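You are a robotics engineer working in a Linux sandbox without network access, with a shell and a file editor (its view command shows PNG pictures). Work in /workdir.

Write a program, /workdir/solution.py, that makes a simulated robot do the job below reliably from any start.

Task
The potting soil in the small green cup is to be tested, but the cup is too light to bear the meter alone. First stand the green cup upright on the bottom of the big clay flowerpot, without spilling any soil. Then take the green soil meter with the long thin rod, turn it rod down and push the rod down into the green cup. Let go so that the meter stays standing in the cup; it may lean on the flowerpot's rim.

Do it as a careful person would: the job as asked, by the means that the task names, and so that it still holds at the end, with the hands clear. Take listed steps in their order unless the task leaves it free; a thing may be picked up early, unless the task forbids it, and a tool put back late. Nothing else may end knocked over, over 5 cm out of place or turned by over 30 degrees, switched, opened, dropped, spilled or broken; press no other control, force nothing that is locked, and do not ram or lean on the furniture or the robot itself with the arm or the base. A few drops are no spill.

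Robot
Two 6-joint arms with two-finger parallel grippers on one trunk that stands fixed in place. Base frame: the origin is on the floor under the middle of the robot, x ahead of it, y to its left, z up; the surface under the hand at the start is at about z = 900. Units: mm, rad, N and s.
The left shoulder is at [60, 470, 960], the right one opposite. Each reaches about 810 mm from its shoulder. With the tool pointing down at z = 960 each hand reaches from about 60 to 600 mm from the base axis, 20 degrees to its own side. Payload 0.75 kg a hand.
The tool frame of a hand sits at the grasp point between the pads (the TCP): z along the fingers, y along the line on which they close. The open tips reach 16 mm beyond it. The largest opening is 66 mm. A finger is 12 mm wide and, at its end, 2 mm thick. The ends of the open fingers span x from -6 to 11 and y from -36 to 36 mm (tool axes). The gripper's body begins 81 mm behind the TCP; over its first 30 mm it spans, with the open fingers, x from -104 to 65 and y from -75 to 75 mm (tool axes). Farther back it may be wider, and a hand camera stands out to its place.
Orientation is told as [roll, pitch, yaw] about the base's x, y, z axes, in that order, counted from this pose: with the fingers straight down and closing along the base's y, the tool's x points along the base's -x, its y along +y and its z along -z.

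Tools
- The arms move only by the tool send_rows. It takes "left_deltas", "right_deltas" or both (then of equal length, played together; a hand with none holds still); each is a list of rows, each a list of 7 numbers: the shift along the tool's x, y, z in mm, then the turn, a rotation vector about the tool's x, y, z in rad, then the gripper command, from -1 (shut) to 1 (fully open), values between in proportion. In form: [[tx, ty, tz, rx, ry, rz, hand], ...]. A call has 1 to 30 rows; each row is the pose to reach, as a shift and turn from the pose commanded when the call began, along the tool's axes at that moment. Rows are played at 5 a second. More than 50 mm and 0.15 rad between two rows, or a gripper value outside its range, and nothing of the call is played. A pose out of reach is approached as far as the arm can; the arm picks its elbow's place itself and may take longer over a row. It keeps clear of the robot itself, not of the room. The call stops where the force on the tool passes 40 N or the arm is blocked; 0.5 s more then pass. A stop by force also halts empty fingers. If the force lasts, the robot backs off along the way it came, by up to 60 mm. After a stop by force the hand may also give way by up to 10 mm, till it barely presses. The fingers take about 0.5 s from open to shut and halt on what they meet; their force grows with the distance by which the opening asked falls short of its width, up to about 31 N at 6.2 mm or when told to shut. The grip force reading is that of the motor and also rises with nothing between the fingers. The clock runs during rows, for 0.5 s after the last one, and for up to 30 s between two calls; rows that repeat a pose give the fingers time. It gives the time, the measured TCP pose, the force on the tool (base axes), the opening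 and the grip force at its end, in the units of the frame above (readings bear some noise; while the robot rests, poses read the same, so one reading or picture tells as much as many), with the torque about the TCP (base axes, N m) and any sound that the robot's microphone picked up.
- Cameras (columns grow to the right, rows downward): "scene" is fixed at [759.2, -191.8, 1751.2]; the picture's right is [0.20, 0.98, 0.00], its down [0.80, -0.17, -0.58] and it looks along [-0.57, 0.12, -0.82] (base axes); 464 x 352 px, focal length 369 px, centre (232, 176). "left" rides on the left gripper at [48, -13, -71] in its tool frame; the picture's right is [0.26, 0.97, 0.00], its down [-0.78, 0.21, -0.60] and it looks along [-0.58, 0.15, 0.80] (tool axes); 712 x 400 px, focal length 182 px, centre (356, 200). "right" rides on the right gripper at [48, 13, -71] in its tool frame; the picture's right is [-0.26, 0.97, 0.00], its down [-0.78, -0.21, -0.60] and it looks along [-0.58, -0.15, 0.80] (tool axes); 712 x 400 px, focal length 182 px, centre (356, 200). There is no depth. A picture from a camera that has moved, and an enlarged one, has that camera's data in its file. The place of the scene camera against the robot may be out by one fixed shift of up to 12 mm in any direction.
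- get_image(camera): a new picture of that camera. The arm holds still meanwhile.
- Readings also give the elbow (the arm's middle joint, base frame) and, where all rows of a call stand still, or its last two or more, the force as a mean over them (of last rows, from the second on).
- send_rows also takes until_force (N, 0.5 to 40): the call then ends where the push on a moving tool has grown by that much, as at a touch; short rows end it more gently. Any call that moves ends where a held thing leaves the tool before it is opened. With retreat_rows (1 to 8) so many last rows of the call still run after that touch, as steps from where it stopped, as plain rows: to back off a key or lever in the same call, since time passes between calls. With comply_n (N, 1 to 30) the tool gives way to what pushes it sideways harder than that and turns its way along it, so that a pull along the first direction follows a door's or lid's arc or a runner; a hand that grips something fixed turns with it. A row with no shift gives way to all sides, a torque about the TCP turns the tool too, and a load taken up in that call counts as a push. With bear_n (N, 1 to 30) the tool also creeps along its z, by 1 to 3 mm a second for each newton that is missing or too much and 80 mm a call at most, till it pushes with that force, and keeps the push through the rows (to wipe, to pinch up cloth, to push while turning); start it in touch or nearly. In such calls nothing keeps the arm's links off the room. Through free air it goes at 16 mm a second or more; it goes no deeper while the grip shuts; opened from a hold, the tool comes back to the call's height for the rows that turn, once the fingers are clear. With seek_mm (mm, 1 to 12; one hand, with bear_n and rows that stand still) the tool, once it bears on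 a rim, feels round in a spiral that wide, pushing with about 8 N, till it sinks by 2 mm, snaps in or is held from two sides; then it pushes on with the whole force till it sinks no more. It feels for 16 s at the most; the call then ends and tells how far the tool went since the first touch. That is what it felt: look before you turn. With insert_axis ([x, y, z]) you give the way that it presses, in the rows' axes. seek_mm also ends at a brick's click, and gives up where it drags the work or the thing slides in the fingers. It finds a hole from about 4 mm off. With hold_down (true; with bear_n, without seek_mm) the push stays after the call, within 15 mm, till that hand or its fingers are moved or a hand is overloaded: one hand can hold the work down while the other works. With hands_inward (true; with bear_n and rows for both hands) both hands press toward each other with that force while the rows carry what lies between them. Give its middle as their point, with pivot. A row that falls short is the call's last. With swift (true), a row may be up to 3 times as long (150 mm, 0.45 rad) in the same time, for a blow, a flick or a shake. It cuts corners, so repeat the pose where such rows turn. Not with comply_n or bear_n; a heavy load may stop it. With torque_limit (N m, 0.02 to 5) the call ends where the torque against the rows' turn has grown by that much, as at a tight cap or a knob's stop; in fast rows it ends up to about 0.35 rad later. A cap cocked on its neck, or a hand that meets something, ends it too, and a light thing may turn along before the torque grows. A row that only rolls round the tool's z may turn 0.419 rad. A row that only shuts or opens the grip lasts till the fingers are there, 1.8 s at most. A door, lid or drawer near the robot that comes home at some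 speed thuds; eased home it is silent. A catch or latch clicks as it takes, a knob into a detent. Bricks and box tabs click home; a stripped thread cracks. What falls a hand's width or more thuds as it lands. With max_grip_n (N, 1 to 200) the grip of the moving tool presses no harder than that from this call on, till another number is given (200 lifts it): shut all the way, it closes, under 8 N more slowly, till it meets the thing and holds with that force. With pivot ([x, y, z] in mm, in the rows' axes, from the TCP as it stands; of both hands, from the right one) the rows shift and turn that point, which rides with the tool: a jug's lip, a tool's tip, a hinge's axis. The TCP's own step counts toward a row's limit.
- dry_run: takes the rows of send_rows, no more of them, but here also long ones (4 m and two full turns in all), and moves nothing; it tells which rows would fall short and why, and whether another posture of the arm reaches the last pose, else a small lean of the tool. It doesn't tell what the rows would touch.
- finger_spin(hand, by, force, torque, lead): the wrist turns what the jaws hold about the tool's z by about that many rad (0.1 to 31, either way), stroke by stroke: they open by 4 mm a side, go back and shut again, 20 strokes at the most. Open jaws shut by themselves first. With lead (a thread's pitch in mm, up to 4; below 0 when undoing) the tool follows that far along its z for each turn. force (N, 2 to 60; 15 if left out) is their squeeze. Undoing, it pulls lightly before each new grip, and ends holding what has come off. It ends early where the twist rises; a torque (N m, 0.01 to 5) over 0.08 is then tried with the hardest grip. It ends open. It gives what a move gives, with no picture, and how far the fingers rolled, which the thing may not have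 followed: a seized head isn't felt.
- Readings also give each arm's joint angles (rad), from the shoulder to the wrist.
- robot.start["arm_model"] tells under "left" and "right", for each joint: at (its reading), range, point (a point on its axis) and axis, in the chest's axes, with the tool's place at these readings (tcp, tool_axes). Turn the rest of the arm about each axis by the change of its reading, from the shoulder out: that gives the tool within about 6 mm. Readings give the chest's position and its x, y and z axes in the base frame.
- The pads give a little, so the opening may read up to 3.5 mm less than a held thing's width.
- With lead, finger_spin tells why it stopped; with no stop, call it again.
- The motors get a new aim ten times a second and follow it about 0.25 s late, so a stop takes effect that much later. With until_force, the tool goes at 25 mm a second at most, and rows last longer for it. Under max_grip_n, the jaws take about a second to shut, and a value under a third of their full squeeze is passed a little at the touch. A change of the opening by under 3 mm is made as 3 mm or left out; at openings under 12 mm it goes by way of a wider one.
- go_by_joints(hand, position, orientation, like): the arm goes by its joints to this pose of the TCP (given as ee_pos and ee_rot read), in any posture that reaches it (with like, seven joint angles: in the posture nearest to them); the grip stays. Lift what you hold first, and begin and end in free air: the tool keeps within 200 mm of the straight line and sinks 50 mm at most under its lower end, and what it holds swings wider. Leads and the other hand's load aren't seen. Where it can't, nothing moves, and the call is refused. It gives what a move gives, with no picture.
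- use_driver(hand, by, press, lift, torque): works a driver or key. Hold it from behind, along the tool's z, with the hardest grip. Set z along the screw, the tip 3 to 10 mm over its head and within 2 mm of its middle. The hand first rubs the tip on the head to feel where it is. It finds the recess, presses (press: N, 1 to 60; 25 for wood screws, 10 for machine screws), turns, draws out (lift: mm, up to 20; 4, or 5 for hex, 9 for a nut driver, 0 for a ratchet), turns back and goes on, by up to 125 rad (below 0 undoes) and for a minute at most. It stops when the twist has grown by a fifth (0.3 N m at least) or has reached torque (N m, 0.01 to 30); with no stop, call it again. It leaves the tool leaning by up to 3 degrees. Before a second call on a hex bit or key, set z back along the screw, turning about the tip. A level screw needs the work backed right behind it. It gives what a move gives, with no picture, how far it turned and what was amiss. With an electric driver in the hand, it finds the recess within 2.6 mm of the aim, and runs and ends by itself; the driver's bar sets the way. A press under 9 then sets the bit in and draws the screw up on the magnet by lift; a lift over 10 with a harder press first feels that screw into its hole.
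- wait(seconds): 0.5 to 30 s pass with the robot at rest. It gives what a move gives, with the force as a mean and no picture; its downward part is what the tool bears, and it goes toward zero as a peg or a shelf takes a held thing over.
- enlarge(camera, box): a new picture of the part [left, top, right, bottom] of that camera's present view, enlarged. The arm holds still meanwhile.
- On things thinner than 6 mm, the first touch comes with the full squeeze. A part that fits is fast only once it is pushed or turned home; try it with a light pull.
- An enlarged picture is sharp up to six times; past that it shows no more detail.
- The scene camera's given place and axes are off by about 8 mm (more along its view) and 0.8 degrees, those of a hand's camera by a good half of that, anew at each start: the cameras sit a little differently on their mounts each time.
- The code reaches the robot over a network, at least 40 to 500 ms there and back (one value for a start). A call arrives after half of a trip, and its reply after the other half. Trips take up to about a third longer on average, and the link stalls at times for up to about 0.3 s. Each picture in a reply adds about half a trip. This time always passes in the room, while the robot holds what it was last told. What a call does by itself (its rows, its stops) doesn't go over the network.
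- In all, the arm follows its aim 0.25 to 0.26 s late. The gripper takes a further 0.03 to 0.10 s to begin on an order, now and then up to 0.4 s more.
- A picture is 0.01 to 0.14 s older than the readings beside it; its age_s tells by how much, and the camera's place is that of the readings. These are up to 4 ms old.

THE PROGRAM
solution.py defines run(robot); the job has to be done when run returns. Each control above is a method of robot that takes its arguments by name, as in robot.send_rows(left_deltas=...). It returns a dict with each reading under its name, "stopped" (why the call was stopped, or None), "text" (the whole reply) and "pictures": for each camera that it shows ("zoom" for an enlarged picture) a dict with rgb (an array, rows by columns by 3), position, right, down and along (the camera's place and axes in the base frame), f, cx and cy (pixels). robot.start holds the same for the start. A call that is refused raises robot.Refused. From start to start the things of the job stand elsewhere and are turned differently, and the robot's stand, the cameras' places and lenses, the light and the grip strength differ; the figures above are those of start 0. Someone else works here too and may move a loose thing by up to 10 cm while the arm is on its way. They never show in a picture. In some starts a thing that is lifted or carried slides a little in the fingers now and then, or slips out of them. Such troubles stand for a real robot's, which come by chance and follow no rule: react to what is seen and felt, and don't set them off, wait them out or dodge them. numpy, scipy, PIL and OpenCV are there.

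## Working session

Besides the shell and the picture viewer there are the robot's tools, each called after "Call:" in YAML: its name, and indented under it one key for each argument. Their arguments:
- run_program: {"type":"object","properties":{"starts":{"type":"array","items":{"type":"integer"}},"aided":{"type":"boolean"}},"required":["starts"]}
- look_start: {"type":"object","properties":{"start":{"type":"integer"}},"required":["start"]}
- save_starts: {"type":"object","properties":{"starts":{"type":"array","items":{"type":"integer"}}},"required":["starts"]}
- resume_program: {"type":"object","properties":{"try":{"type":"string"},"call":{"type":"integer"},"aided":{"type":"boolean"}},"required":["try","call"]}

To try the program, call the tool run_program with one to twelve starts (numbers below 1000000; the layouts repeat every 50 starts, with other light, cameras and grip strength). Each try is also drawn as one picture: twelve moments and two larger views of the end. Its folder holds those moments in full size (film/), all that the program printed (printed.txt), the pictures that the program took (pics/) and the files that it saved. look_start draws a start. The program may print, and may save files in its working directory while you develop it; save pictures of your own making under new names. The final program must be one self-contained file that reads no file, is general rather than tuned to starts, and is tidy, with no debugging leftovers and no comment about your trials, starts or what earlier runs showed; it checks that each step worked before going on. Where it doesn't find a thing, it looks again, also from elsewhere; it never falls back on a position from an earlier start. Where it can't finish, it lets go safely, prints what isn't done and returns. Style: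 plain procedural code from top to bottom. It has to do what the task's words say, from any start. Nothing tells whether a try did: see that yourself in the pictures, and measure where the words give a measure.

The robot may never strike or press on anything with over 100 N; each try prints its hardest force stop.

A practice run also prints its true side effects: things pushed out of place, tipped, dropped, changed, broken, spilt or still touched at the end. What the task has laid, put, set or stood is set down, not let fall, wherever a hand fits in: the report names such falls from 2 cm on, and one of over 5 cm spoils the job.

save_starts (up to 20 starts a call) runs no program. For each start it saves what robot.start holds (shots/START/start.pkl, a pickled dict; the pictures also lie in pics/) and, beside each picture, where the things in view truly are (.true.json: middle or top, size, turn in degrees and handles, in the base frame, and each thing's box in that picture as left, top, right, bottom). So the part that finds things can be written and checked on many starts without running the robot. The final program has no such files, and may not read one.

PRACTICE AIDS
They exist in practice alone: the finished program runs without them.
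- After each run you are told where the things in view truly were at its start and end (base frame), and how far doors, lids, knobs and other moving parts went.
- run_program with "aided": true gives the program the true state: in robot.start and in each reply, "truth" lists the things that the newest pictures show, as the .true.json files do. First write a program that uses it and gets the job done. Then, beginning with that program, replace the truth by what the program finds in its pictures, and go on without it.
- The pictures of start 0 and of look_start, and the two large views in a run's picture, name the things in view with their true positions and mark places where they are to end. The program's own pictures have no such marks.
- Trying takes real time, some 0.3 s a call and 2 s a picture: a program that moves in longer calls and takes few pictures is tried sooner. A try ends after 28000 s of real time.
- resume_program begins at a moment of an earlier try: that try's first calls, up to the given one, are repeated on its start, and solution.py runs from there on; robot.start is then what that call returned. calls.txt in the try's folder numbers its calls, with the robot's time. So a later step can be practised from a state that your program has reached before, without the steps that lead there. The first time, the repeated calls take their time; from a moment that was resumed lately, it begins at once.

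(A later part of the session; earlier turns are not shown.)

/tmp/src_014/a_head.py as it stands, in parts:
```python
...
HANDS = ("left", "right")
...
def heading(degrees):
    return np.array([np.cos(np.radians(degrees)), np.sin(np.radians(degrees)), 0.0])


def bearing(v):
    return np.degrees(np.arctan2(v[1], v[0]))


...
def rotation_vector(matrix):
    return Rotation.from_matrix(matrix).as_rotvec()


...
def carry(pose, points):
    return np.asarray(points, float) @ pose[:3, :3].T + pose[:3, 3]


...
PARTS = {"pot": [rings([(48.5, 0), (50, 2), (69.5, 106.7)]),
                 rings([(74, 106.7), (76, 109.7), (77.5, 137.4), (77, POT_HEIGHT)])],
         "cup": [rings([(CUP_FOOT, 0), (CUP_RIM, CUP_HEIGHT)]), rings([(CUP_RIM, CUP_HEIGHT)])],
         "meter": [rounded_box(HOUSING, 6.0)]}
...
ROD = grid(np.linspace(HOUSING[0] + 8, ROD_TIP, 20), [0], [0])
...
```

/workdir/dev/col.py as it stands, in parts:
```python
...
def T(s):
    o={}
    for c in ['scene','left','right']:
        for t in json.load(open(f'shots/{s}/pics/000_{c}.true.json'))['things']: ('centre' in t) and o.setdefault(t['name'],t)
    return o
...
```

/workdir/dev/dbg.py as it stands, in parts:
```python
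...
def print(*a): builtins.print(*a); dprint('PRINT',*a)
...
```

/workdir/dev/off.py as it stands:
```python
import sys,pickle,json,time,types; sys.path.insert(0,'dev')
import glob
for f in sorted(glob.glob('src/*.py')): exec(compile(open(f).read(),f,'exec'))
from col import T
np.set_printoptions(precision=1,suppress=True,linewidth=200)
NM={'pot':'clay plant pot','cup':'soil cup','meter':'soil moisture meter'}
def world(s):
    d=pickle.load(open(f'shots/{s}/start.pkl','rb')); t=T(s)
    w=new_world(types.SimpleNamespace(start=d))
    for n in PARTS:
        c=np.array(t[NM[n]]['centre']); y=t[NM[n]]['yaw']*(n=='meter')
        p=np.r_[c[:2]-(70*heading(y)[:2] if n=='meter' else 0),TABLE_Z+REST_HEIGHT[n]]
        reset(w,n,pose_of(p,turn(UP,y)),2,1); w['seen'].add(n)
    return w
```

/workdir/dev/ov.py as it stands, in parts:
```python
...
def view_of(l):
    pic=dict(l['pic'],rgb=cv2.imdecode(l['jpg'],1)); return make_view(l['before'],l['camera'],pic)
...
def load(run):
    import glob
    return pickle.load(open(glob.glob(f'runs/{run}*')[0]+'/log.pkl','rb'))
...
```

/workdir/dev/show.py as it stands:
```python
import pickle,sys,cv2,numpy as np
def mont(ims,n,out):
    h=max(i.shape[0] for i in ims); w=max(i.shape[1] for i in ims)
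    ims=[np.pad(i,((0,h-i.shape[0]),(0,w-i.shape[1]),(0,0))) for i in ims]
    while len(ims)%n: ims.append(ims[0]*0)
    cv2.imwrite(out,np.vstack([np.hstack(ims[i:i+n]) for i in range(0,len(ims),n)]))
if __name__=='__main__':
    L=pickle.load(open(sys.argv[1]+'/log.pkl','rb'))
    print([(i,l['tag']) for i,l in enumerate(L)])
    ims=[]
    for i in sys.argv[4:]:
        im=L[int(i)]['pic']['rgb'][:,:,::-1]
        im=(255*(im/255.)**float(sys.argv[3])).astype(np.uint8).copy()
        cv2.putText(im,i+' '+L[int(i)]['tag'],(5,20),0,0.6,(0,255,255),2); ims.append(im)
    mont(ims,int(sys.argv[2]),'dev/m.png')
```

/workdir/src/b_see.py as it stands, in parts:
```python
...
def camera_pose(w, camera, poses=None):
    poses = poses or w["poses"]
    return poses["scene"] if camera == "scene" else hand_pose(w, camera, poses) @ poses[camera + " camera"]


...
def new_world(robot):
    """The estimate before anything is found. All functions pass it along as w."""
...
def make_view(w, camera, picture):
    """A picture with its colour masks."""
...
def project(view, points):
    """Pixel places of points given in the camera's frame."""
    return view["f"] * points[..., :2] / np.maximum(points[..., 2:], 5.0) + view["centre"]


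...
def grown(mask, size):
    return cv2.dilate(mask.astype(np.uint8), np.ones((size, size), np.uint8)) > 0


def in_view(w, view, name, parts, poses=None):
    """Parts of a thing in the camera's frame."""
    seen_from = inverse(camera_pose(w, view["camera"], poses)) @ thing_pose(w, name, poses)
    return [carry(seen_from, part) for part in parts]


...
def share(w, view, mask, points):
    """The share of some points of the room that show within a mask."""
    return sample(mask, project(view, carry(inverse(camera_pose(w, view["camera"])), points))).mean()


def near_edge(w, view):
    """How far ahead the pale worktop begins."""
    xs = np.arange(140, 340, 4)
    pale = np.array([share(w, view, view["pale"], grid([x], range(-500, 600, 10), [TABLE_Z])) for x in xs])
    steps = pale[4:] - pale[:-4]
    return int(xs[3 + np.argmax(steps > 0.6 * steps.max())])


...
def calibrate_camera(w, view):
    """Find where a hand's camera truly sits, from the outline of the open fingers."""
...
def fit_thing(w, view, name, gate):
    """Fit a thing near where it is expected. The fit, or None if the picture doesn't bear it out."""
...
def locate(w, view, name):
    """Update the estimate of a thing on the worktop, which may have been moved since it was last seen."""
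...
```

```bash
cd /workdir && grep -A8 'stand_cup left' runs/015_start757/dbg.txt | cut -c1-160; sed -n '/55 .*stand_cup right/,$p' runs/015_start1065/dbg.txt | grep -v 'entry_plan\|rise\|cup_in_pot\|track ok pot\|travel' | sed 's/ err.*//; s/ ax .*depth/ depth/' | cut -c1-190
```

```text
[31 t38] == stand_cup left -> True
[32]   at l [ 392.1    8.4 1059. ] F [ 1.5 -3.5 -6.8] w 9.2 q [-51  47  34  -9  84 -95]
[32 t41] == rise left -> True
[33]   at l [ 296.6  477.  1162.7] F [12.4 -0.4  8.9] w 9.2 q [  8  98  77  -7 112   4]
[33 t46] == travel left -> True
   [34] scene track ok pot [410.4 -16.5 970.1] tilt 0.1 true [412.0, -17.0, 970.0] t0
[34 t46] == find pot -> True
   [35] scene track ok cup [416.8 -18.4 951.5] tilt 0.0 true [419.0, -20.0, 951.0] t0
[35 t46] == cup_in_pot  -> True
[55 t95] == stand_cup right -> True
[56]   at r [ 432.4  -61.5 1080.7] F [ 5.9  7.1 -1.8] w 10.2 q [49 49 34 -1 84 94]
[57]   at r [ 300.3 -476.3 1160.1] F [11.9  1.6  9.2] w 10.2 q [ -2  98  79   3 109   0]
[58 t102] == find pot -> True
   [59] scene track ok cup [454.8 -31.8 951.6] tilt 0.1 true [455.0, -29.0, 951.0] t0
   [59] scene track ok meter [ 410.6 -275.8  908.7] tilt 90.4 true [412.0, -271.0, 911.0] t0 tip [ 382.8 -382.2  909.4]
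[59 t102] == meter_in_cup  -> False
   [60] scene track ok meter [ 412.  -274.4  910.9] tilt 90.0 true [412.0, -271.0, 911.0] t0 tip [ 383.6 -380.7  910.9]
[60 t102] == find meter -> True
[61]   at r [ 426.1 -204.  1022.1] F [-15.2 -13.5  -7.5] w 65.5 q [ 38  55  53  -2  97 144]
   [62] right track NO pot
   [62] right track ok meter [ 412.1 -274.5  910.9] tilt 90.0 true [412.0, -271.0, 911.0] t0 tip [ 383.7 -380.8  910.9]
[63]   at r [ 432.  -203.8  962.1] F [2.6 2.5 6.8] w 65.5 q [ 37  55  64  -2  84 144]
   [64] right track NO meter
   [64] right track ok meter [ 325.5 -305.4  911. ] tilt 90.0 true [325.0, -303.0, 911.0] t0 tip [ 293.1 -410.5  911. ]
[64 t112] == pick right meter -> False
[64 t112] == fetch meter -> None
[65]   at r [ 434.1 -203.1 1066.1] F [-1.8 -1.6 -9.2] w 65.5 q [ 37  55  45  -2 103 143]
[66 t116] == find pot -> True
   [67] scene track ok cup [455.4 -31.8 951.5] tilt 0.0 true [455.0, -29.0, 951.0] t0
   [67] scene track ok meter [ 325.3 -307.9  908.7] tilt 90.2 true [325.0, -303.0, 911.0] t0 tip [ 294.2 -413.4  909.2]
[67 t116] == meter_in_cup  -> False
   [68] scene track ok meter [ 326.8 -306.2  910.9] tilt 90.0 true [325.0, -303.0, 911.0] t0 tip [ 294.9 -411.5  910.9]
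[68 t116] == find meter -> True
[69]   at r [ 361.7 -196.5 1022.3] F [7.8 7.7 3.3] w 65.5 q [ 48  55  56 -11 109 155]
   [70] right track NO pot
   [70] right track ok meter [ 326.8 -306.2  910.9] tilt 90.0 true [325.0, -303.0, 911.0] t0 tip [ 295.  -411.5  910.9]
[71]   at r [ 349.5 -223.8  952.8] F [13.2 13.8  1.2] w 65.5 q [ 47  56  72 -11  97 156]
   [72] right track ok meter [ 326.8 -306.2  910.9] tilt 90.0 true [325.0, -303.0, 911.0] t0 tip [ 294.8 -411.4  910.9]
[73]   at r [ 348.6 -232.6  933.9] F [13.2 14.5  0.3] w 65.5 q [ 46  57  77 -11  92 156]
   [74] right track ok meter [ 326.6 -306.2  910.9] tilt 90.0 true [325.0, -303.0, 911.0] t0 tip [ 294.8 -411.4  910.9]
[75]   at r [ 346.5 -238.   921.9] F [12.1 13.8 -0.4] w 65.5 q [ 46  57  80 -11  89 156]
[75 t128] == settle right -> 1.018177067807457
[76]   fingers 0 [ 347.1 -239.3  921.1] F [ 9.6 10.  -0.8] w 43.0 q [ 46  57  80 -11  89 156]
   [77] right in_fingers ok meter [ 326.8 -306.1  910.9] tilt 89.9 true [325.0, -303.0, 911.0] t0 tip [ 295.  -411.4  910.6] inhand [ 4.4 -0.2  9. ] depth 11.8
[78]   at r [ 346. -240.  960.] F [-1.  -0.6 -9.6] w 43.0 q [ 45  60  76 -10  96 152]
   [79] right in_fingers ok meter [ 327.8 -307.3  949.9] tilt 89.7 true [327.0, -304.0, 950.0] t3 tip [ 300.  -413.7  949.3] inhand [ 4.4 -0.2  8.7] depth 12.0
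[80]   at r [ 347.1 -250.9 1104.1] F [-0.9 -0.2 -9.1] w 43.0 q [ 44  69  60 -11 111 145]
   [81] right in_fingers ok meter [ 333.2 -315.  1071.5] tilt 79.1 true [333.0, -312.0, 1071.0] t10 tip [ 310.  -420.5 1050.6] inhand [ 8.5 -0.3 17.7] depth 2.1
[82]   at r [ 351.1 -240.7  993.2] F [3.3 1.1 6.2] w 43.0 q [ 45  63  73 -10  99 150]
[83]   at r [ 346.6 -237.8  932.4] F [2.3 2.  5.7] w 43.0 q [ 47  57  77 -12  93 156]
   [84] right in_fingers ok meter [ 326.4 -305.7  912.7] tilt 90.2 true [325.0, -303.0, 914.0] t1 tip [ 295.3 -411.2  913.1] inhand [ 8.4 -0.2 18.1] depth 1.8
[85]   at r [ 346.5 -238.1  930.4] F [ 5.2  6.4 14.5] w 43.0 q [ 47  57  78 -12  93 156]
[86]   at r [ 346.7 -238.2  930.3] F [ 7.1 10.3 20.7] w 43.0 q [ 47  57  78 -12  93 156]
[86 t147] == press_down right meter -> 1.1763343141938094
[87]   fingers 66.0 [ 346.6 -238.2  930.6] F [0.2 0.6 0.6] w 66.0 q [ 47  57  78 -12  93 156]
[88]   at r [ 343.1 -240.9 1068.5] F [ 1.7  3.1 -5.9] w 66.0 q [ 47  67  64 -14 109 148]
[88 t153] == set_down right meter -> None
[88 t153] == lift right meter -> False
[88 t153] == pick right meter -> False
[88 t153] == fetch meter -> None
[89]   at r [ 342.5 -241.8 1090.5] F [-0.2  0.7 -9.2] w 66.0 q [ 47  69  63 -14 109 147]
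[90 t154] == find pot -> True
   [91] scene track ok cup [456.  -31.8 951.5] tilt 0.0 true [455.0, -29.0, 951.0] t0
   [91] scene track ok meter [ 324.6 -308.2  908. ] tilt 90.4 true [325.0, -303.0, 911.0] t0 tip [ 294.3 -414.   908.8]
[91 t154] == meter_in_cup  -> False
   [92] scene track ok meter [ 327.  -306.3  910.9] tilt 90.0 true [325.0, -303.0, 911.0] t0 tip [ 296.1 -411.9  910.9]
[92 t154] == find meter -> True
[93]   at r [ 358.  -201.8 1027.1] F [-11.8 -13.2  -4.4] w 66.0 q [ 48  56  57 -11 109 154]
   [94] right track NO pot
   [94] right track ok meter [ 327.  -306.3  910.9] tilt 90.0 true [325.0, -303.0, 911.0] t0 tip [ 296.1 -411.9  910.9]
[95]   at r [ 353.  -217.6  953. ] F [7.3 9.4 4.8] w 66.0 q [ 47  56  72 -11  96 156]
   [96] right track ok meter [ 327.  -306.3  910.9] tilt 90.0 true [325.0, -303.0, 911.0] t0 tip [ 296.2 -411.9  910.9]
[97]   at r [ 347.8 -233.1  927.9] F [13.2 15.  -1.1] w 66.0 q [ 47  56  77 -11  92 156]
   [98] right track ok meter [ 327.1 -306.4  910.9] tilt 90.0 true [325.0, -303.0, 911.0] t0 tip [ 296.4 -412.1  910.9]
[99]   at r [ 346.2 -238.6  921.5] F [12.  14.7 -0.5] w 66.0 q [ 46  58  80 -11  89 156]
[99 t167] == settle right -> 0.6188783433224883
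[100]   fingers 0 [ 346.7 -239.3  921.6] F [ 9.4 10.8 -0.8] w 43.0 q [ 46  58  80 -11  89 156]
   [101] right in_fingers ok meter [ 326.9 -306.8  911.1] tilt 89.9 true [325.0, -303.0, 911.0] t0 tip [ 296.3 -412.4  910.8] inhand [ 4.  -0.2  9.5] depth 11.4
[102]   at r [ 345.4 -241.1  960. ] F [-1.7 -0.4 -9.2] w 43.0 q [ 45  60  77 -10  95 151]
   [103] right in_fingers ok meter [ 327.6 -308.9  949.1] tilt 89.4 true [326.0, -305.0, 949.0] t3 tip [ 300.6 -415.6  948. ] inhand [ 4.  -0.2  9.3] depth 11.6
[104]   at r [ 346.6 -249.  1105.4] F [ -0.2   0.4 -10.1] w 43.0 q [ 45  69  60 -12 112 145]
   [105] right in_fingers ok meter [ 333.1 -315.6 1085.4] tilt 81.7 true [332.0, -312.0, 1085.0] t8 tip [ 311.4 -422.2 1069.6] inhand [ 4.2 -0.2  9.1] depth 11.8
[105 t176] == lift right meter -> True
[105 t176] == pick right meter -> True
[105 t176] == fetch meter -> None
[107]   at r [ 394.1  -60.6 1251.4] F [ 7.5 14.3  6.5] w 43.0 q [  65   76   69  -62   46 -117]
   [108] right in_fingers ok meter [ 414.8  -51.1 1184.2] tilt 10.2 true [416.0, -50.0, 1180.0] t100 tip [ 432.8  -43.6 1075.9] inhand [ 4.3 -0.2  9.5] depth 11.3
   [109] scene in_fingers ok meter [ 415.9  -52.8 1180. ] tilt 10.9 true [416.0, -50.0, 1180.0] t100 tip [ 436.2  -48.2 1072. ] inhand [ 4.2 -0.1  9.6] depth 11.3
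[110]   at r [ 397.9  -56.6 1208. ] F [ 2.5 10.4  6. ] w 43.0 q [  64   76   76  -68   41 -106]
   [111] right in_fingers ok meter [ 418.8  -47.  1140.9] tilt 10.3 true [419.0, -44.0, 1141.0] t100 tip [ 437.   -39.3 1032.7] inhand [ 4.3 -0.1  9.5] depth 11.3
   [112] scene in_fingers ok meter [ 419.1  -47.  1141.2] tilt 10.4 true [419.0, -44.0, 1141.0] t100 tip [ 437.5  -39.4 1033. ] inhand [ 4.3 -0.1  9.6] depth 11.2
[113]   at r [ 408.1  -52.8 1155.3] F [0.2 2.3 5.7] w 43.0 q [ 63  74  84 -80  37 -90]
   [114] right in_fingers ok meter [ 429.3  -42.5 1088.4] tilt 10.9 true [429.0, -40.0, 1088.0] t101 tip [448.  -33.4 980.4] inhand [ 4.3 -0.1  9.5] depth 11.3
   [115] scene in_fingers ok meter [ 429.  -43. 1088.] tilt 11.0 true [429.0, -40.0, 1088.0] t101 tip [447.8 -33.5 980. ] inhand [ 4.3 -0.1  9.4] depth 11.4
[116]   at r [ 419.1  -50.9 1088.5] F [0.8 2.8 5.4] w 43.0 q [ 62  70  91 -94  34 -73]
   [117] right in_fingers ok meter [ 439.4  -41.6 1021.2] tilt 10.0 true [439.0, -38.0, 1022.0] t100 tip [457.  -34.1 912.9] inhand [4.3 0.1 9.5] depth 11.4
   [118] scene in_fingers ok meter [ 438.5  -41.8 1022.1] tilt 9.8 true [439.0, -39.0, 1022.0] t100 tip [455.5 -33.9 913.7] inhand [4.2 0.1 9.2] depth 11.6
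[118 t204] == lower right meter -> True
[118 t204] == press_down right meter -> -1.326301263895175
[119]   at r [ 396.1  -63.2 1076.7] F [5.3 9.5 4.5] w 43.0 q [  64   71  102 -121   43  -46]
[120]   at r [ 394.3  -64.4 1075.9] F [ 8.5 11.8  0.9] w 43.0 q [  64   71  102 -120   44  -46]
[121]   at r [ 393.   -64.8 1075.8] F [ 8.4 11.9 -0.6] w 43.0 q [  64   71  102 -119   44  -47]
[122]   at r [ 392.6  -65.1 1075.9] F [ 7.5 10.4 -1. ] w 43.0 q [  64   71  102 -119   44  -47]
[122 t211] == settle right -> 3.815367114174421
[122 t211] == lean_on_rim right -> True
   [123] right in_fingers ok meter [ 421.8  -49.6 1013.1] tilt 19.9 true [425.0, -46.0, 1014.0] t111 tip [454.9 -32.2 909.7] inhand [ 3.9 -0.2  8.9] depth 12.1
   [124] scene in_fingers ok meter [ 421.7  -50.2 1013.8] tilt 18.6 true [425.0, -46.0, 1014.0] t112 tip [452.7 -33.7 909.6] inhand [ 4.1 -0.2  8.4] depth 12.4
[125]   fingers 66.0 [ 394.1  -65.2 1076.8] F [ 5.1  9.6 -2.2] w 66.0 q [  64   71  102 -119   44  -47]
[126]   at r [ 313.6 -107.1 1128.2] F [ 6.4 13.  -0.5] w 66.0 q [  75   88  111 -105   50  -61]
   [128] scene track ok meter [ 419.5  -51.  1009.4] tilt 18.7 true [426.0, -45.0, 1011.0] t116 tip [450.7 -34.5 905.2]
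   [129] right track ok meter [ 419.   -51.2 1008.5] tilt 20.1 true [426.0, -45.0, 1011.0] t116 tip [452.5 -33.7 905.2]
[129 t221] == meter_in_cup  -> True
[129 t221] == stand_meter right -> True
[130]   at r [ 313.1 -111.5 1167.3] F [ -2.2   1.6 -10.6] w 66.0 q [ 76  90 106 -97  49 -73]
[132]   at r [ 304.8 -473.2 1153.9] F [ 0.6  1.3 -9.2] w 66.0 q [ -2  98  81   4 109   0]
PRINT Done: the cup stands in the flowerpot, and the meter stands in the cup
```

```bash
cd /workdir && cat dev/tsee.py; cat dev/col.py | head -20; df -h /workdir | tail -1; du -sh runs shots; nproc
```

```text
import sys,pickle,json,time,types; sys.path.insert(0,'dev')
exec(open('src/a_head.py').read()+open('src/b_see.py').read())
from col import T
np.set_printoptions(precision=1,suppress=True,linewidth=200)
NM={'pot':'clay plant pot','cup':'soil cup','meter':'soil moisture meter'}
X=pickle.load(open('dev/mount.pkl','rb'))
def tpose(t,n):
    y=t['yaw']; c=np.array(t['centre'])
    return c[:2]-(70*heading(y)[:2] if n=='meter' else 0),y
for s in (map(int,sys.argv[1:]) if len(sys.argv)>1 else range(40)):
    d=pickle.load(open(f'shots/{s}/start.pkl','rb')); t=T(s); t0=time.time()
    w=new_world(types.SimpleNamespace(start=d)); V={c:make_view(w,c,p) for c,p in d['pictures'].items()}
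    o=f'{s} '
    for h in HANDS:
        m0=w['poses'][h+' camera']; ok=calibrate_camera(w,V[h]); o+=f"{h[0]}:{int(ok)} {np.linalg.norm(difference(m0,w['poses'][h+' camera'])[:3]-X[s+40*(h=='right')][:3]):.1f} "
    for c in('scene','left','right'):
        o+=' '+c[0]+':'+''.join(n[0] if (locate if c=='scene' else track)(w,V[c],n) else '-' for n in PARTS)
    for n in PARTS:
        p,y=tpose(t[NM[n]],n); o+=f" {w['poses'][n][:2,3]-p}"
    o+=f" yaw {(bearing(w['poses']['meter'][:3,0])-y+180)%360-180:.1f} errL {np.degrees(rotation_vector(w['poses']['left'][:3,:3]))} {w['poses']['left'][:3,3]} {time.time()-t0:.1f}s"
    print(' '.join(o.split()))
import sys,pickle,json; sys.path.insert(0,'dev')
from vis0 import *
np.set_printoptions(precision=2,suppress=True,linewidth=200)
def T(s):
    o={}
    for c in ['scene','left','right']:
        for t in json.load(open(f'shots/{s}/pics/000_{c}.true.json'))['things']: ('centre' in t) and o.setdefault(t['name'],t)
    return o
if __name__=='__main__':
  for s in range(0,40,2):
    d=pickle.load(open(f'shots/{s}/start.pkl','rb')); p=d['pictures']['scene']
    th={t['name']:t for t in json.load(open(f'shots/{s}/pics/000_scene.true.json'))['things'] if 'box' in t}
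    im=cv2.GaussianBlur(p['rgb'].astype('f4'),(0,0),.7)+4
    gr=np.log(im[...,1]/im[...,0]); gb=np.log(im[...,1]/im[...,2])
    o=f'{s}'
    b=th['soil cup']['box']; sl=np.s_[max(b[1]-8,0):b[3]+8,max(b[0]-8,0):b[2]+8]
    br=im[sl][...,1]>np.percentile(im[sl][...,1],70)
    t=np.median(gr[sl][br]),np.median(gb[sl][br]); o+=f' table {t[0]:.2f} {t[1]:.2f} {np.median(im[sl][br],0)}'
    for n,sg in [('soil cup',1),('soil moisture meter',1),('clay plant pot',-1),('orange half',-1)]:
        if n not in th or 'box' not in th[n]: continue
/dev/vda        252G  3.5G   78G   5% /
1.9G	runs
126M	shots
2
```

Call:
save_starts:
  starts: [2000,2001,2002,2003,2004,2005,2006,2007,2008,2009,2010,2011,2012,2013,2014,2015,2016,2017,2018,2019]

```text
shots/2000: start.pkl, pics/000_scene.true.json, pics/000_right.true.json, pics/000_left.true.json
shots/2001: start.pkl, pics/000_scene.true.json, pics/000_right.true.json, pics/000_left.true.json
shots/2002: start.pkl, pics/000_scene.true.json, pics/000_right.true.json, pics/000_left.true.json
shots/2003: start.pkl, pics/000_scene.true.json, pics/000_right.true.json, pics/000_left.true.json
shots/2004: start.pkl, pics/000_scene.true.json, pics/000_right.true.json, pics/000_left.true.json
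shots/2005: start.pkl, pics/000_scene.true.json, pics/000_right.true.json, pics/000_left.true.json
shots/2006: start.pkl, pics/000_scene.true.json, pics/000_right.true.json, pics/000_left.true.json
shots/2007: start.pkl, pics/000_scene.true.json, pics/000_right.true.json, pics/000_left.true.json
shots/2008: start.pkl, pics/000_scene.true.json, pics/000_right.true.json, pics/000_left.true.json
shots/2009: start.pkl, pics/000_scene.true.json, pics/000_right.true.json, pics/000_left.true.json
shots/2010: start.pkl, pics/000_scene.true.json, pics/000_right.true.json, pics/000_left.true.json
shots/2011: start.pkl, pics/000_scene.true.json, pics/000_right.true.json, pics/000_left.true.json
shots/2012: start.pkl, pics/000_scene.true.json, pics/000_right.true.json, pics/000_left.true.json
shots/2013: start.pkl, pics/000_scene.true.json, pics/000_right.true.json, pics/000_left.true.json
shots/2014: start.pkl, pics/000_scene.true.json, pics/000_right.true.json, pics/000_left.true.json
shots/2015: start.pkl, pics/000_scene.true.json, pics/000_right.true.json, pics/000_left.true.json
shots/2016: start.pkl, pics/000_scene.true.json, pics/000_right.true.json, pics/000_left.true.json
shots/2017: start.pkl, pics/000_scene.true.json, pics/000_right.true.json, pics/000_left.true.json
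shots/2018: start.pkl, pics/000_scene.true.json, pics/000_right.true.json, pics/000_left.true.json
shots/2019: start.pkl, pics/000_scene.true.json, pics/000_right.true.json, pics/000_left.true.json
```

Call:
save_starts:
  starts: [2020,2021,2022,2023,2024,2025,2026,2027,2028,2029,2030,2031,2032,2033,2034,2035,2036,2037,2038,2039]

```text
shots/2020: start.pkl, pics/000_scene.true.json, pics/000_right.true.json, pics/000_left.true.json
shots/2021: start.pkl, pics/000_scene.true.json, pics/000_right.true.json, pics/000_left.true.json
shots/2022: start.pkl, pics/000_scene.true.json, pics/000_right.true.json, pics/000_left.true.json
shots/2023: start.pkl, pics/000_scene.true.json, pics/000_right.true.json, pics/000_left.true.json
shots/2024: start.pkl, pics/000_scene.true.json, pics/000_right.true.json, pics/000_left.true.json
shots/2025: start.pkl, pics/000_scene.true.json, pics/000_right.true.json, pics/000_left.true.json
shots/2026: start.pkl, pics/000_scene.true.json, pics/000_right.true.json, pics/000_left.true.json
shots/2027: start.pkl, pics/000_scene.true.json, pics/000_right.true.json, pics/000_left.true.json
shots/2028: start.pkl, pics/000_scene.true.json, pics/000_right.true.json, pics/000_left.true.json
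shots/2029: start.pkl, pics/000_scene.true.json, pics/000_right.true.json, pics/000_left.true.json
shots/2030: start.pkl, pics/000_scene.true.json, pics/000_right.true.json, pics/000_left.true.json
shots/2031: start.pkl, pics/000_scene.true.json, pics/000_right.true.json, pics/000_left.true.json
shots/2032: start.pkl, pics/000_scene.true.json, pics/000_right.true.json, pics/000_left.true.json
shots/2033: start.pkl, pics/000_scene.true.json, pics/000_right.true.json, pics/000_left.true.json
shots/2034: start.pkl, pics/000_scene.true.json, pics/000_right.true.json, pics/000_left.true.json
shots/2035: start.pkl, pics/000_scene.true.json, pics/000_right.true.json, pics/000_left.true.json
shots/2036: start.pkl, pics/000_scene.true.json, pics/000_right.true.json, pics/000_left.true.json
shots/2037: start.pkl, pics/000_scene.true.json, pics/000_right.true.json, pics/000_left.true.json
shots/2038: start.pkl, pics/000_scene.true.json, pics/000_right.true.json, pics/000_left.true.json
shots/2039: start.pkl, pics/000_scene.true.json, pics/000_right.true.json, pics/000_left.true.json
```

Call:
save_starts:
  starts: [3000,3001,3002,3003,3004,3005,3006,3007,3008,3009,3010,3011,3012,3013,3014,3015,3016,3017,3018,3019]

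```text
shots/3000: start.pkl, pics/000_scene.true.json, pics/000_right.true.json, pics/000_left.true.json
shots/3001: start.pkl, pics/000_scene.true.json, pics/000_right.true.json, pics/000_left.true.json
shots/3002: start.pkl, pics/000_scene.true.json, pics/000_right.true.json, pics/000_left.true.json
shots/3003: start.pkl, pics/000_scene.true.json, pics/000_right.true.json, pics/000_left.true.json
shots/3004: start.pkl, pics/000_scene.true.json, pics/000_right.true.json, pics/000_left.true.json
shots/3005: start.pkl, pics/000_scene.true.json, pics/000_right.true.json, pics/000_left.true.json
shots/3006: start.pkl, pics/000_scene.true.json, pics/000_right.true.json, pics/000_left.true.json
shots/3007: start.pkl, pics/000_scene.true.json, pics/000_right.true.json, pics/000_left.true.json
shots/3008: start.pkl, pics/000_scene.true.json, pics/000_right.true.json, pics/000_left.true.json
shots/3009: start.pkl, pics/000_scene.true.json, pics/000_right.true.json, pics/000_left.true.json
shots/3010: start.pkl, pics/000_scene.true.json, pics/000_right.true.json, pics/000_left.true.json
shots/3011: start.pkl, pics/000_scene.true.json, pics/000_right.true.json, pics/000_left.true.json
shots/3012: start.pkl, pics/000_scene.true.json, pics/000_right.true.json, pics/000_left.true.json
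shots/3013: start.pkl, pics/000_scene.true.json, pics/000_right.true.json, pics/000_left.true.json
shots/3014: start.pkl, pics/000_scene.true.json, pics/000_right.true.json, pics/000_left.true.json
shots/3015: start.pkl, pics/000_scene.true.json, pics/000_right.true.json, pics/000_left.true.json
shots/3016: start.pkl, pics/000_scene.true.json, pics/000_right.true.json, pics/000_left.true.json
shots/3017: start.pkl, pics/000_scene.true.json, pics/000_right.true.json, pics/000_left.true.json
shots/3018: start.pkl, pics/000_scene.true.json, pics/000_right.true.json, pics/000_left.true.json
shots/3019: start.pkl, pics/000_scene.true.json, pics/000_right.true.json, pics/000_left.true.json
```

Call:
save_starts:
  starts: [3020,3021,3022,3023,3024,3025,3026,3027,3028,3029,3030,3031,3032,3033,3034,3035,3036,3037,3038,3039]

```text
shots/3020: start.pkl, pics/000_scene.true.json, pics/000_right.true.json, pics/000_left.true.json
shots/3021: start.pkl, pics/000_scene.true.json, pics/000_right.true.json, pics/000_left.true.json
shots/3022: start.pkl, pics/000_scene.true.json, pics/000_right.true.json, pics/000_left.true.json
shots/3023: start.pkl, pics/000_scene.true.json, pics/000_right.true.json, pics/000_left.true.json
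shots/3024: start.pkl, pics/000_scene.true.json, pics/000_right.true.json, pics/000_left.true.json
shots/3025: start.pkl, pics/000_scene.true.json, pics/000_right.true.json, pics/000_left.true.json
shots/3026: start.pkl, pics/000_scene.true.json, pics/000_right.true.json, pics/000_left.true.json
shots/3027: start.pkl, pics/000_scene.true.json, pics/000_right.true.json, pics/000_left.true.json
shots/3028: start.pkl, pics/000_scene.true.json, pics/000_right.true.json, pics/000_left.true.json
shots/3029: start.pkl, pics/000_scene.true.json, pics/000_right.true.json, pics/000_left.true.json
shots/3030: start.pkl, pics/000_scene.true.json, pics/000_right.true.json, pics/000_left.true.json
shots/3031: start.pkl, pics/000_scene.true.json, pics/000_right.true.json, pics/000_left.true.json
shots/3032: start.pkl, pics/000_scene.true.json, pics/000_right.true.json, pics/000_left.true.json
shots/3033: start.pkl, pics/000_scene.true.json, pics/000_right.true.json, pics/000_left.true.json
shots/3034: start.pkl, pics/000_scene.true.json, pics/000_right.true.json, pics/000_left.true.json
shots/3035: start.pkl, pics/000_scene.true.json, pics/000_right.true.json, pics/000_left.true.json
shots/3036: start.pkl, pics/000_scene.true.json, pics/000_right.true.json, pics/000_left.true.json
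shots/3037: start.pkl, pics/000_scene.true.json, pics/000_right.true.json, pics/000_left.true.json
shots/3038: start.pkl, pics/000_scene.true.json, pics/000_right.true.json, pics/000_left.true.json
shots/3039: start.pkl, pics/000_scene.true.json, pics/000_right.true.json, pics/000_left.true.json
```

Call:
save_starts:
  starts: [4000,4001,4002,4003,4004,4005,4006,4007,4008,4009,4010,4011,4012,4013,4014,4015,4016,4017,4018,4019]

```text
shots/4000: start.pkl, pics/000_scene.true.json, pics/000_right.true.json, pics/000_left.true.json
shots/4001: start.pkl, pics/000_scene.true.json, pics/000_right.true.json, pics/000_left.true.json
shots/4002: start.pkl, pics/000_scene.true.json, pics/000_right.true.json, pics/000_left.true.json
shots/4003: start.pkl, pics/000_scene.true.json, pics/000_right.true.json, pics/000_left.true.json
shots/4004: start.pkl, pics/000_scene.true.json, pics/000_right.true.json, pics/000_left.true.json
shots/4005: start.pkl, pics/000_scene.true.json, pics/000_right.true.json, pics/000_left.true.json
shots/4006: start.pkl, pics/000_scene.true.json, pics/000_right.true.json, pics/000_left.true.json
shots/4007: start.pkl, pics/000_scene.true.json, pics/000_right.true.json, pics/000_left.true.json
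shots/4008: start.pkl, pics/000_scene.true.json, pics/000_right.true.json, pics/000_left.true.json
shots/4009: start.pkl, pics/000_scene.true.json, pics/000_right.true.json, pics/000_left.true.json
shots/4010: start.pkl, pics/000_scene.true.json, pics/000_right.true.json, pics/000_left.true.json
shots/4011: start.pkl, pics/000_scene.true.json, pics/000_right.true.json, pics/000_left.true.json
shots/4012: start.pkl, pics/000_scene.true.json, pics/000_right.true.json, pics/000_left.true.json
shots/4013: start.pkl, pics/000_scene.true.json, pics/000_right.true.json, pics/000_left.true.json
shots/4014: start.pkl, pics/000_scene.true.json, pics/000_right.true.json, pics/000_left.true.json
shots/4015: start.pkl, pics/000_scene.true.json, pics/000_right.true.json, pics/000_left.true.json
shots/4016: start.pkl, pics/000_scene.true.json, pics/000_right.true.json, pics/000_left.true.json
shots/4017: start.pkl, pics/000_scene.true.json, pics/000_right.true.json, pics/000_left.true.json
shots/4018: start.pkl, pics/000_scene.true.json, pics/000_right.true.json, pics/000_left.true.json
shots/4019: start.pkl, pics/000_scene.true.json, pics/000_right.true.json, pics/000_left.true.json
```

Call:
save_starts:
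  starts: [4020,4021,4022,4023,4024,4025,4026,4027,4028,4029,4030,4031,4032,4033,4034,4035,4036,4037,4038,4039]

```text
shots/4020: start.pkl, pics/000_scene.true.json, pics/000_right.true.json, pics/000_left.true.json
shots/4021: start.pkl, pics/000_scene.true.json, pics/000_right.true.json, pics/000_left.true.json
shots/4022: start.pkl, pics/000_scene.true.json, pics/000_right.true.json, pics/000_left.true.json
shots/4023: start.pkl, pics/000_scene.true.json, pics/000_right.true.json, pics/000_left.true.json
shots/4024: start.pkl, pics/000_scene.true.json, pics/000_right.true.json, pics/000_left.true.json
shots/4025: start.pkl, pics/000_scene.true.json, pics/000_right.true.json, pics/000_left.true.json
shots/4026: start.pkl, pics/000_scene.true.json, pics/000_right.true.json, pics/000_left.true.json
shots/4027: start.pkl, pics/000_scene.true.json, pics/000_right.true.json, pics/000_left.true.json
shots/4028: start.pkl, pics/000_scene.true.json, pics/000_right.true.json, pics/000_left.true.json
shots/4029: start.pkl, pics/000_scene.true.json, pics/000_right.true.json, pics/000_left.true.json
shots/4030: start.pkl, pics/000_scene.true.json, pics/000_right.true.json, pics/000_left.true.json
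shots/4031: start.pkl, pics/000_scene.true.json, pics/000_right.true.json, pics/000_left.true.json
shots/4032: start.pkl, pics/000_scene.true.json, pics/000_right.true.json, pics/000_left.true.json
shots/4033: start.pkl, pics/000_scene.true.json, pics/000_right.true.json, pics/000_left.true.json
shots/4034: start.pkl, pics/000_scene.true.json, pics/000_right.true.json, pics/000_left.true.json
shots/4035: start.pkl, pics/000_scene.true.json, pics/000_right.true.json, pics/000_left.true.json
shots/4036: start.pkl, pics/000_scene.true.json, pics/000_right.true.json, pics/000_left.true.json
shots/4037: start.pkl, pics/000_scene.true.json, pics/000_right.true.json, pics/000_left.true.json
shots/4038: start.pkl, pics/000_scene.true.json, pics/000_right.true.json, pics/000_left.true.json
shots/4039: start.pkl, pics/000_scene.true.json, pics/000_right.true.json, pics/000_left.true.json
```

```bash
cd /workdir && cat > dev/t9.py <<'EOF'
exec(open('dev/off.py').read())
import os
res=[]
for s in sorted(int(x) for x in os.listdir('shots') if int(x)>=int(sys.argv[1])):
    d=pickle.load(open(f'shots/{s}/start.pkl','rb')); t=T(s)
    w=new_world(types.SimpleNamespace(start=d)); V={c:make_view(w,c,p) for c,p in d['pictures'].items()}
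    cal={h:calibrate_camera(w,V[h]) for h in HANDS}
    got=''
    for name in ('pot','cup'):
        got+=' '+name+':'+'-s'[locate(w,V['scene'],name)]
        for h in HANDS:
            if cal[h]: got+=h[0] if (track if name in w['seen'] else locate)(w,V[h],name) else '-'
    edge=max(near_edge(w,V['scene']),near_edge(w,V['left']))
    m=locate(w,V['scene'],'meter')
    err={n:(w['poses'][n][:2,3]-np.array(t[NM[n]]['centre'][:2])+(70*heading(t[NM[n]]['yaw'])[:2] if n=='meter' else 0)) for n in PARTS if n in w['seen'] and NM[n] in t}
    yaw=(bearing(w['poses']['meter'][:3,0])-t[NM['meter']]['yaw']+180)%360-180 if 'meter' in err else 0
    bad=not all(cal.values()) or len(err)<3 or max(np.linalg.norm(e) for e in err.values())>22 or abs(yaw)>8 or 'pot:s' not in got or 'cup:s' not in got or min(abs(edge-220),abs(edge-270))>18
    res.append((s,[round(float(x),2) for x in w['light']['scene']],[round(float(x),2) for x in w['light']['left']],[round(float(x),2) for x in w['light']['right']]))
    if bad: print(s,cal,got,'meter',m,'edge',edge,err,round(yaw,1),res[-1][1:],flush=True)
pickle.dump(res,open('dev/lights.pkl','wb'))
a=np.array([r[1]+r[2]+r[3] for r in res]); np.set_printoptions(precision=2); print(len(a)); print(a.min(0)); print(a.max(0))
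for k in range(9): print(k,res[a[:,k].argmin()][0],res[a[:,k].argmax()][0])
EOF
time python3 dev/t9.py 2000
```

```text
2012 {'left': True, 'right': True}  pot:sl- cup:sl- meter True edge 220 {'cup': array([0.6, 0.1]), 'meter': array([0.9, 1.1])} -0.2 ([-0.12, 0.2, 165.0], [-0.09, 0.18, 175.99], [-0.07, 0.19, 146.88])
2019 {'left': True, 'right': True}  pot:sl- cup:sl- meter False edge 220 {'pot': array([1.5, 2.1]), 'cup': array([2. , 2.3])} 0 ([-0.18, 0.23, 144.8], [-0.09, 0.18, 171.62], [-0.16, 0.23, 162.37])
2021 {'left': True, 'right': True}  pot:sl- cup:sl- meter True edge 244 {'pot': array([-0.5,  0.3]), 'cup': array([-1.1,  2.3]), 'meter': array([-0.2, -1.1])} -0.7 ([-0.07, 0.17, 170.17], [-0.11, 0.19, 183.86], [-0.1, 0.18, 143.37])
3012 {'left': True, 'right': True}  pot:s-- cup:sl- meter True edge 228 {'cup': array([0.2, 1.1]), 'meter': array([1.3, 3. ])} -1.8 ([-0.04, 0.13, 185.63], [-0.04, 0.17, 222.41], [-0.05, 0.17, 153.59])
3014 {'left': True, 'right': True}  pot:s-r cup:s-- meter True edge 240 {'pot': array([-5.2,  2.8]), 'cup': array([-5.1,  4.8]), 'meter': array([-4.1,  2.8])} 0.9 ([-0.08, 0.15, 157.53], [-0.11, 0.19, 193.72], [-0.09, 0.19, 156.69])
3020 {'left': True, 'right': True}  pot:slr cup:slr meter False edge 264 {'pot': array([-3. ,  6.1]), 'cup': array([-5.6,  5.5])} 0 ([-0.11, 0.23, 161.52], [-0.08, 0.1, 159.68], [-0.12, 0.2, 164.28])
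3021 {'left': True, 'right': True}  pot:sl- cup:sl- meter True edge 220 {'pot': array([0.3, 2.4]), 'cup': array([-1.6,  1.7]), 'meter': array([3.7, 2.5])} -178.7 ([-0.1, 0.21, 155.54], [-0.08, 0.18, 167.93], [-0.08, 0.2, 146.29])
3028 {'left': True, 'right': True}  pot:sl- cup:sl- meter True edge 216 {'pot': array([ -5.9, -10.4]), 'cup': array([-3.2, -7.7]), 'meter': array([ -8.6, -13.7])} 178.6 ([-0.1, 0.2, 170.66], [-0.09, 0.2, 165.33], [-0.11, 0.2, 165.18])
3036 {'left': True, 'right': True}  pot:s-- cup:s-- meter True edge 236 {'pot': array([-16.7,  29.4]), 'cup': array([-16.3,  30.3]), 'meter': array([-14.3,  26.6])} 0.3 ([-0.06, 0.16, 172.56], [-0.06, 0.17, 183.69], [-0.05, 0.17, 145.2])
4019 {'left': True, 'right': True}  pot:sl- cup:sl- meter False edge 244 {'pot': array([-0.5,  5.9]), 'cup': array([-0.1,  5.4])} 0 ([-0.12, 0.21, 182.33], [-0.04, 0.16, 186.68], [-0.09, 0.19, 154.49])
4023 {'left': True, 'right': True}  pot:sl- cup:sl- meter False edge 264 {'pot': array([-4.5,  2.5]), 'cup': array([-2.9,  2. ])} 0 ([-0.14, 0.23, 166.19], [-0.1, 0.2, 177.96], [-0.09, 0.21, 158.0])
4029 {'left': True, 'right': True}  pot:sl- cup:sl- meter True edge 316 {'pot': array([1.7, 1.2]), 'cup': array([2.6, 2.1]), 'meter': array([-0.3, -1.4])} 0.1 ([-0.09, 0.21, 166.96], [-0.08, 0.19, 207.66], [-0.1, 0.2, 161.12])
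4034 {'left': True, 'right': True}  pot:slr cup:sl- meter True edge 220 {'pot': array([-1. ,  1.9]), 'cup': array([1.6, 1.3]), 'meter': array([-1.4,  2.8])} 179.4 ([-0.11, 0.21, 153.43], [-0.03, 0.15, 216.93], [-0.08, 0.19, 161.27])
120
[ -0.2    0.11 127.25  -0.18   0.1  144.2   -0.19   0.13 132.73]
[  0.03   0.25 237.85   0.02   0.25 241.36  -0.02   0.25 225.69]
0 2033 4039
1 4039 2033
2 4024 3000
3 4017 3023
4 3020 4017
5 2023 2016
6 4006 3011
7 3032 3017
8 3026 2038
real	1m37.806s
user	1m37.435s
sys	0m0.896s
```

```bash
cd /workdir && cat > dev/t10.py <<'EOF'
exec(open('dev/off.py').read())
import ov
rows=[]
for d in sorted(glob.glob('runs/01[345]_*')):
    L=pickle.load(open(d+'/log.pkl','rb'))
    for l in L:
        w=l.get('after'); 
        if not w or 'meter' not in w['seen'] or w['holder'].get('meter'): continue
        p=w['poses']['meter']
        if abs(p[2,3]-911)>5: continue
        v=ov.view_of(l); 
        px=project(v,in_view(w,v,'meter',PARTS['meter'])[0]).mean(0)
        if not (0<px[0]<v['rgb'].shape[1] and 0<px[1]<v['rgb'].shape[0]): continue
        if np.allclose(l['before']['poses']['meter'],p): continue
        dist=np.linalg.norm(camera_pose(w,l['camera'])[:3,3]-p[:3,3])
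        if l['camera']!='scene' and dist>260: continue
        m=grown(v['rod'],5)
        rows.append((d[5:],l['n'],l['camera'],int(dist),share(w,v,m,carry(p,ROD)),share(w,v,m,carry(p,ROD*[-1,1,1]))))
pickle.dump(rows,open('dev/rod.pkl','wb'))
for tag,sel in (('scene',lambda r:r[2]=='scene'),('hover',lambda r:r[2]!='scene' and r[3]>150),('near',lambda r:r[2]!='scene' and r[3]<=150)):
    R=[r for r in rows if sel(r)]; a=np.array([r[4:] for r in R]); np.set_printoptions(precision=2)
    print(tag,len(R),np.percentile(a[:,0],[0,5,25,50]),np.percentile(a[:,1],[50,75,95,100]))
    print('  ',[(r[0],r[1],r[3],float(r[4]),float(r[5])) for r in sorted(R,key=lambda r:r[4]-r[5])[:5]])
EOF
python3 dev/t10.py
cat > dev/t11.py <<'EOF'
exec(open('dev/off.py').read())
for s in (3012,3014,3036):
    d=pickle.load(open(f'shots/{s}/start.pkl','rb')); t=T(s)
    w=new_world(types.SimpleNamespace(start=d)); V={c:make_view(w,c,p) for c,p in d['pictures'].items()}
    cal={h:calibrate_camera(w,V[h]) for h in HANDS}
    for n in('pot','cup'):
        locate(w,V['scene'],n)
        for g in (20,35,50,70):
            f=fit_thing(w,V['left'],n,g); print(s,n,g,f and (round(f['surprise'],1),f['hits'],round(f['agreement'],2),f['poses'][n][:3,3],np.degrees(rotation_vector(f['poses']['left'][:3,:3]))),t.get(NM[n],{}).get('centre'))
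EOF
python3 dev/t11.py
```

```text
scene 183 [0.   0.   0.75 1.  ] [0.  0.  0.2 0.3]
   [('014_start34', 4, 919, 0.0, 0.25), ('013_start11', 33, 1011, 0.0, 0.15), ('015_start1065', 30, 888, 0.0, 0.15), ('015_start50', 42, 930, 0.0, 0.15), ('013_start11', 2, 1011, 0.0, 0.1)]
hover 61 [0.   0.   0.95 1.  ] [0.  0.  0.1 0.2]
   [('014_start30', 24, 254, 0.0, 0.2), ('015_start1065', 50, 239, 0.0, 0.15), ('015_start1065', 52, 237, 0.0, 0.1), ('013_start19', 25, 254, 0.0, 0.05), ('014_start30', 26, 247, 0.05, 0.1)]
near 92 [0.25 0.7  0.9  0.95] [0. 0. 0. 0.]
   [('015_start151', 37, 143, 0.25, 0.0), ('015_start50', 39, 122, 0.55, 0.0), ('013_start17', 56, 122, 0.6, 0.0), ('013_start17', 39, 120, 0.65, 0.0), ('013_start17', 41, 106, 0.65, 0.0)]
3012 pot 20 None None
3012 pot 35 None None
3012 pot 50 None None
3012 pot 70 None None
3012 cup 20 (np.float64(1.9), np.int64(219), np.float64(0.93), array([350.3, 340.1, 900. ]), array([0.6, 1.5, 1.1])) [350.0, 339.0, 943.0]
3012 cup 35 (np.float64(1.9), np.int64(219), np.float64(0.93), array([350.3, 340.1, 900. ]), array([0.6, 1.5, 1.1])) [350.0, 339.0, 943.0]
3012 cup 50 (np.float64(1.9), np.int64(219), np.float64(0.93), array([350.3, 340.1, 900. ]), array([0.6, 1.5, 1.1])) [350.0, 339.0, 943.0]
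3012 cup 70 (np.float64(1.9), np.int64(219), np.float64(0.93), array([350.2, 340.1, 900. ]), array([0.6, 1.5, 1.1])) [350.0, 339.0, 943.0]
3014 pot 20 None [350.0, 10.0, 970.0]
3014 pot 35 None [350.0, 10.0, 970.0]
3014 pot 50 None [350.0, 10.0, 970.0]
3014 pot 70 None [350.0, 10.0, 970.0]
3014 cup 20 None [436.0, 194.0, 943.0]
3014 cup 35 None [436.0, 194.0, 943.0]
3014 cup 50 None [436.0, 194.0, 943.0]
3014 cup 70 None [436.0, 194.0, 943.0]
3036 pot 20 None [314.0, 101.0, 970.0]
3036 pot 35 None [314.0, 101.0, 970.0]
3036 pot 50 None [314.0, 101.0, 970.0]
3036 pot 70 None [314.0, 101.0, 970.0]
3036 cup 20 None [338.0, 280.0, 943.0]
3036 cup 35 None [338.0, 280.0, 943.0]
3036 cup 50 None [338.0, 280.0, 943.0]
3036 cup 70 (np.float64(21.0), np.int64(120), np.float64(0.71), array([325. , 318.1, 900. ]), array([11.3,  0. ,  0.1])) [338.0, 280.0, 943.0]
```

```bash
cd /workdir && cat > dev/t12.py <<'EOF'
exec(open('dev/off.py').read())
from show import mont
ims=[]
for s in (3012,3014,3036):
    d=pickle.load(open(f'shots/{s}/start.pkl','rb')); t=T(s)
    w=new_world(types.SimpleNamespace(start=d)); V={c:make_view(w,c,p) for c,p in d['pictures'].items()}
    cal={h:calibrate_camera(w,V[h]) for h in HANDS}
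    for n in('pot','cup'): locate(w,V['scene'],n)
    v=V['left']; im=v['rgb'][:,:,::-1].copy(); m=np.zeros_like(im); m[v['pale']]=(200,200,200); m[v['dark']]=(70,70,70); m[v['green']]=(0,200,0); m[v['clay']]=(0,80,220); m[v['fingers']]=(120,0,120)
    for n in ('pot','cup'):
        for q in in_view(w,v,n,PARTS[n]): cv2.polylines(im,[cv2.convexHull(np.round(project(v,q)).astype('i4'))],True,(255,255,0),1)
    ims+=[im,m]
mont(ims,2,'dev/m.png')
EOF
python3 dev/t12.py
```

```text
(no output)
```

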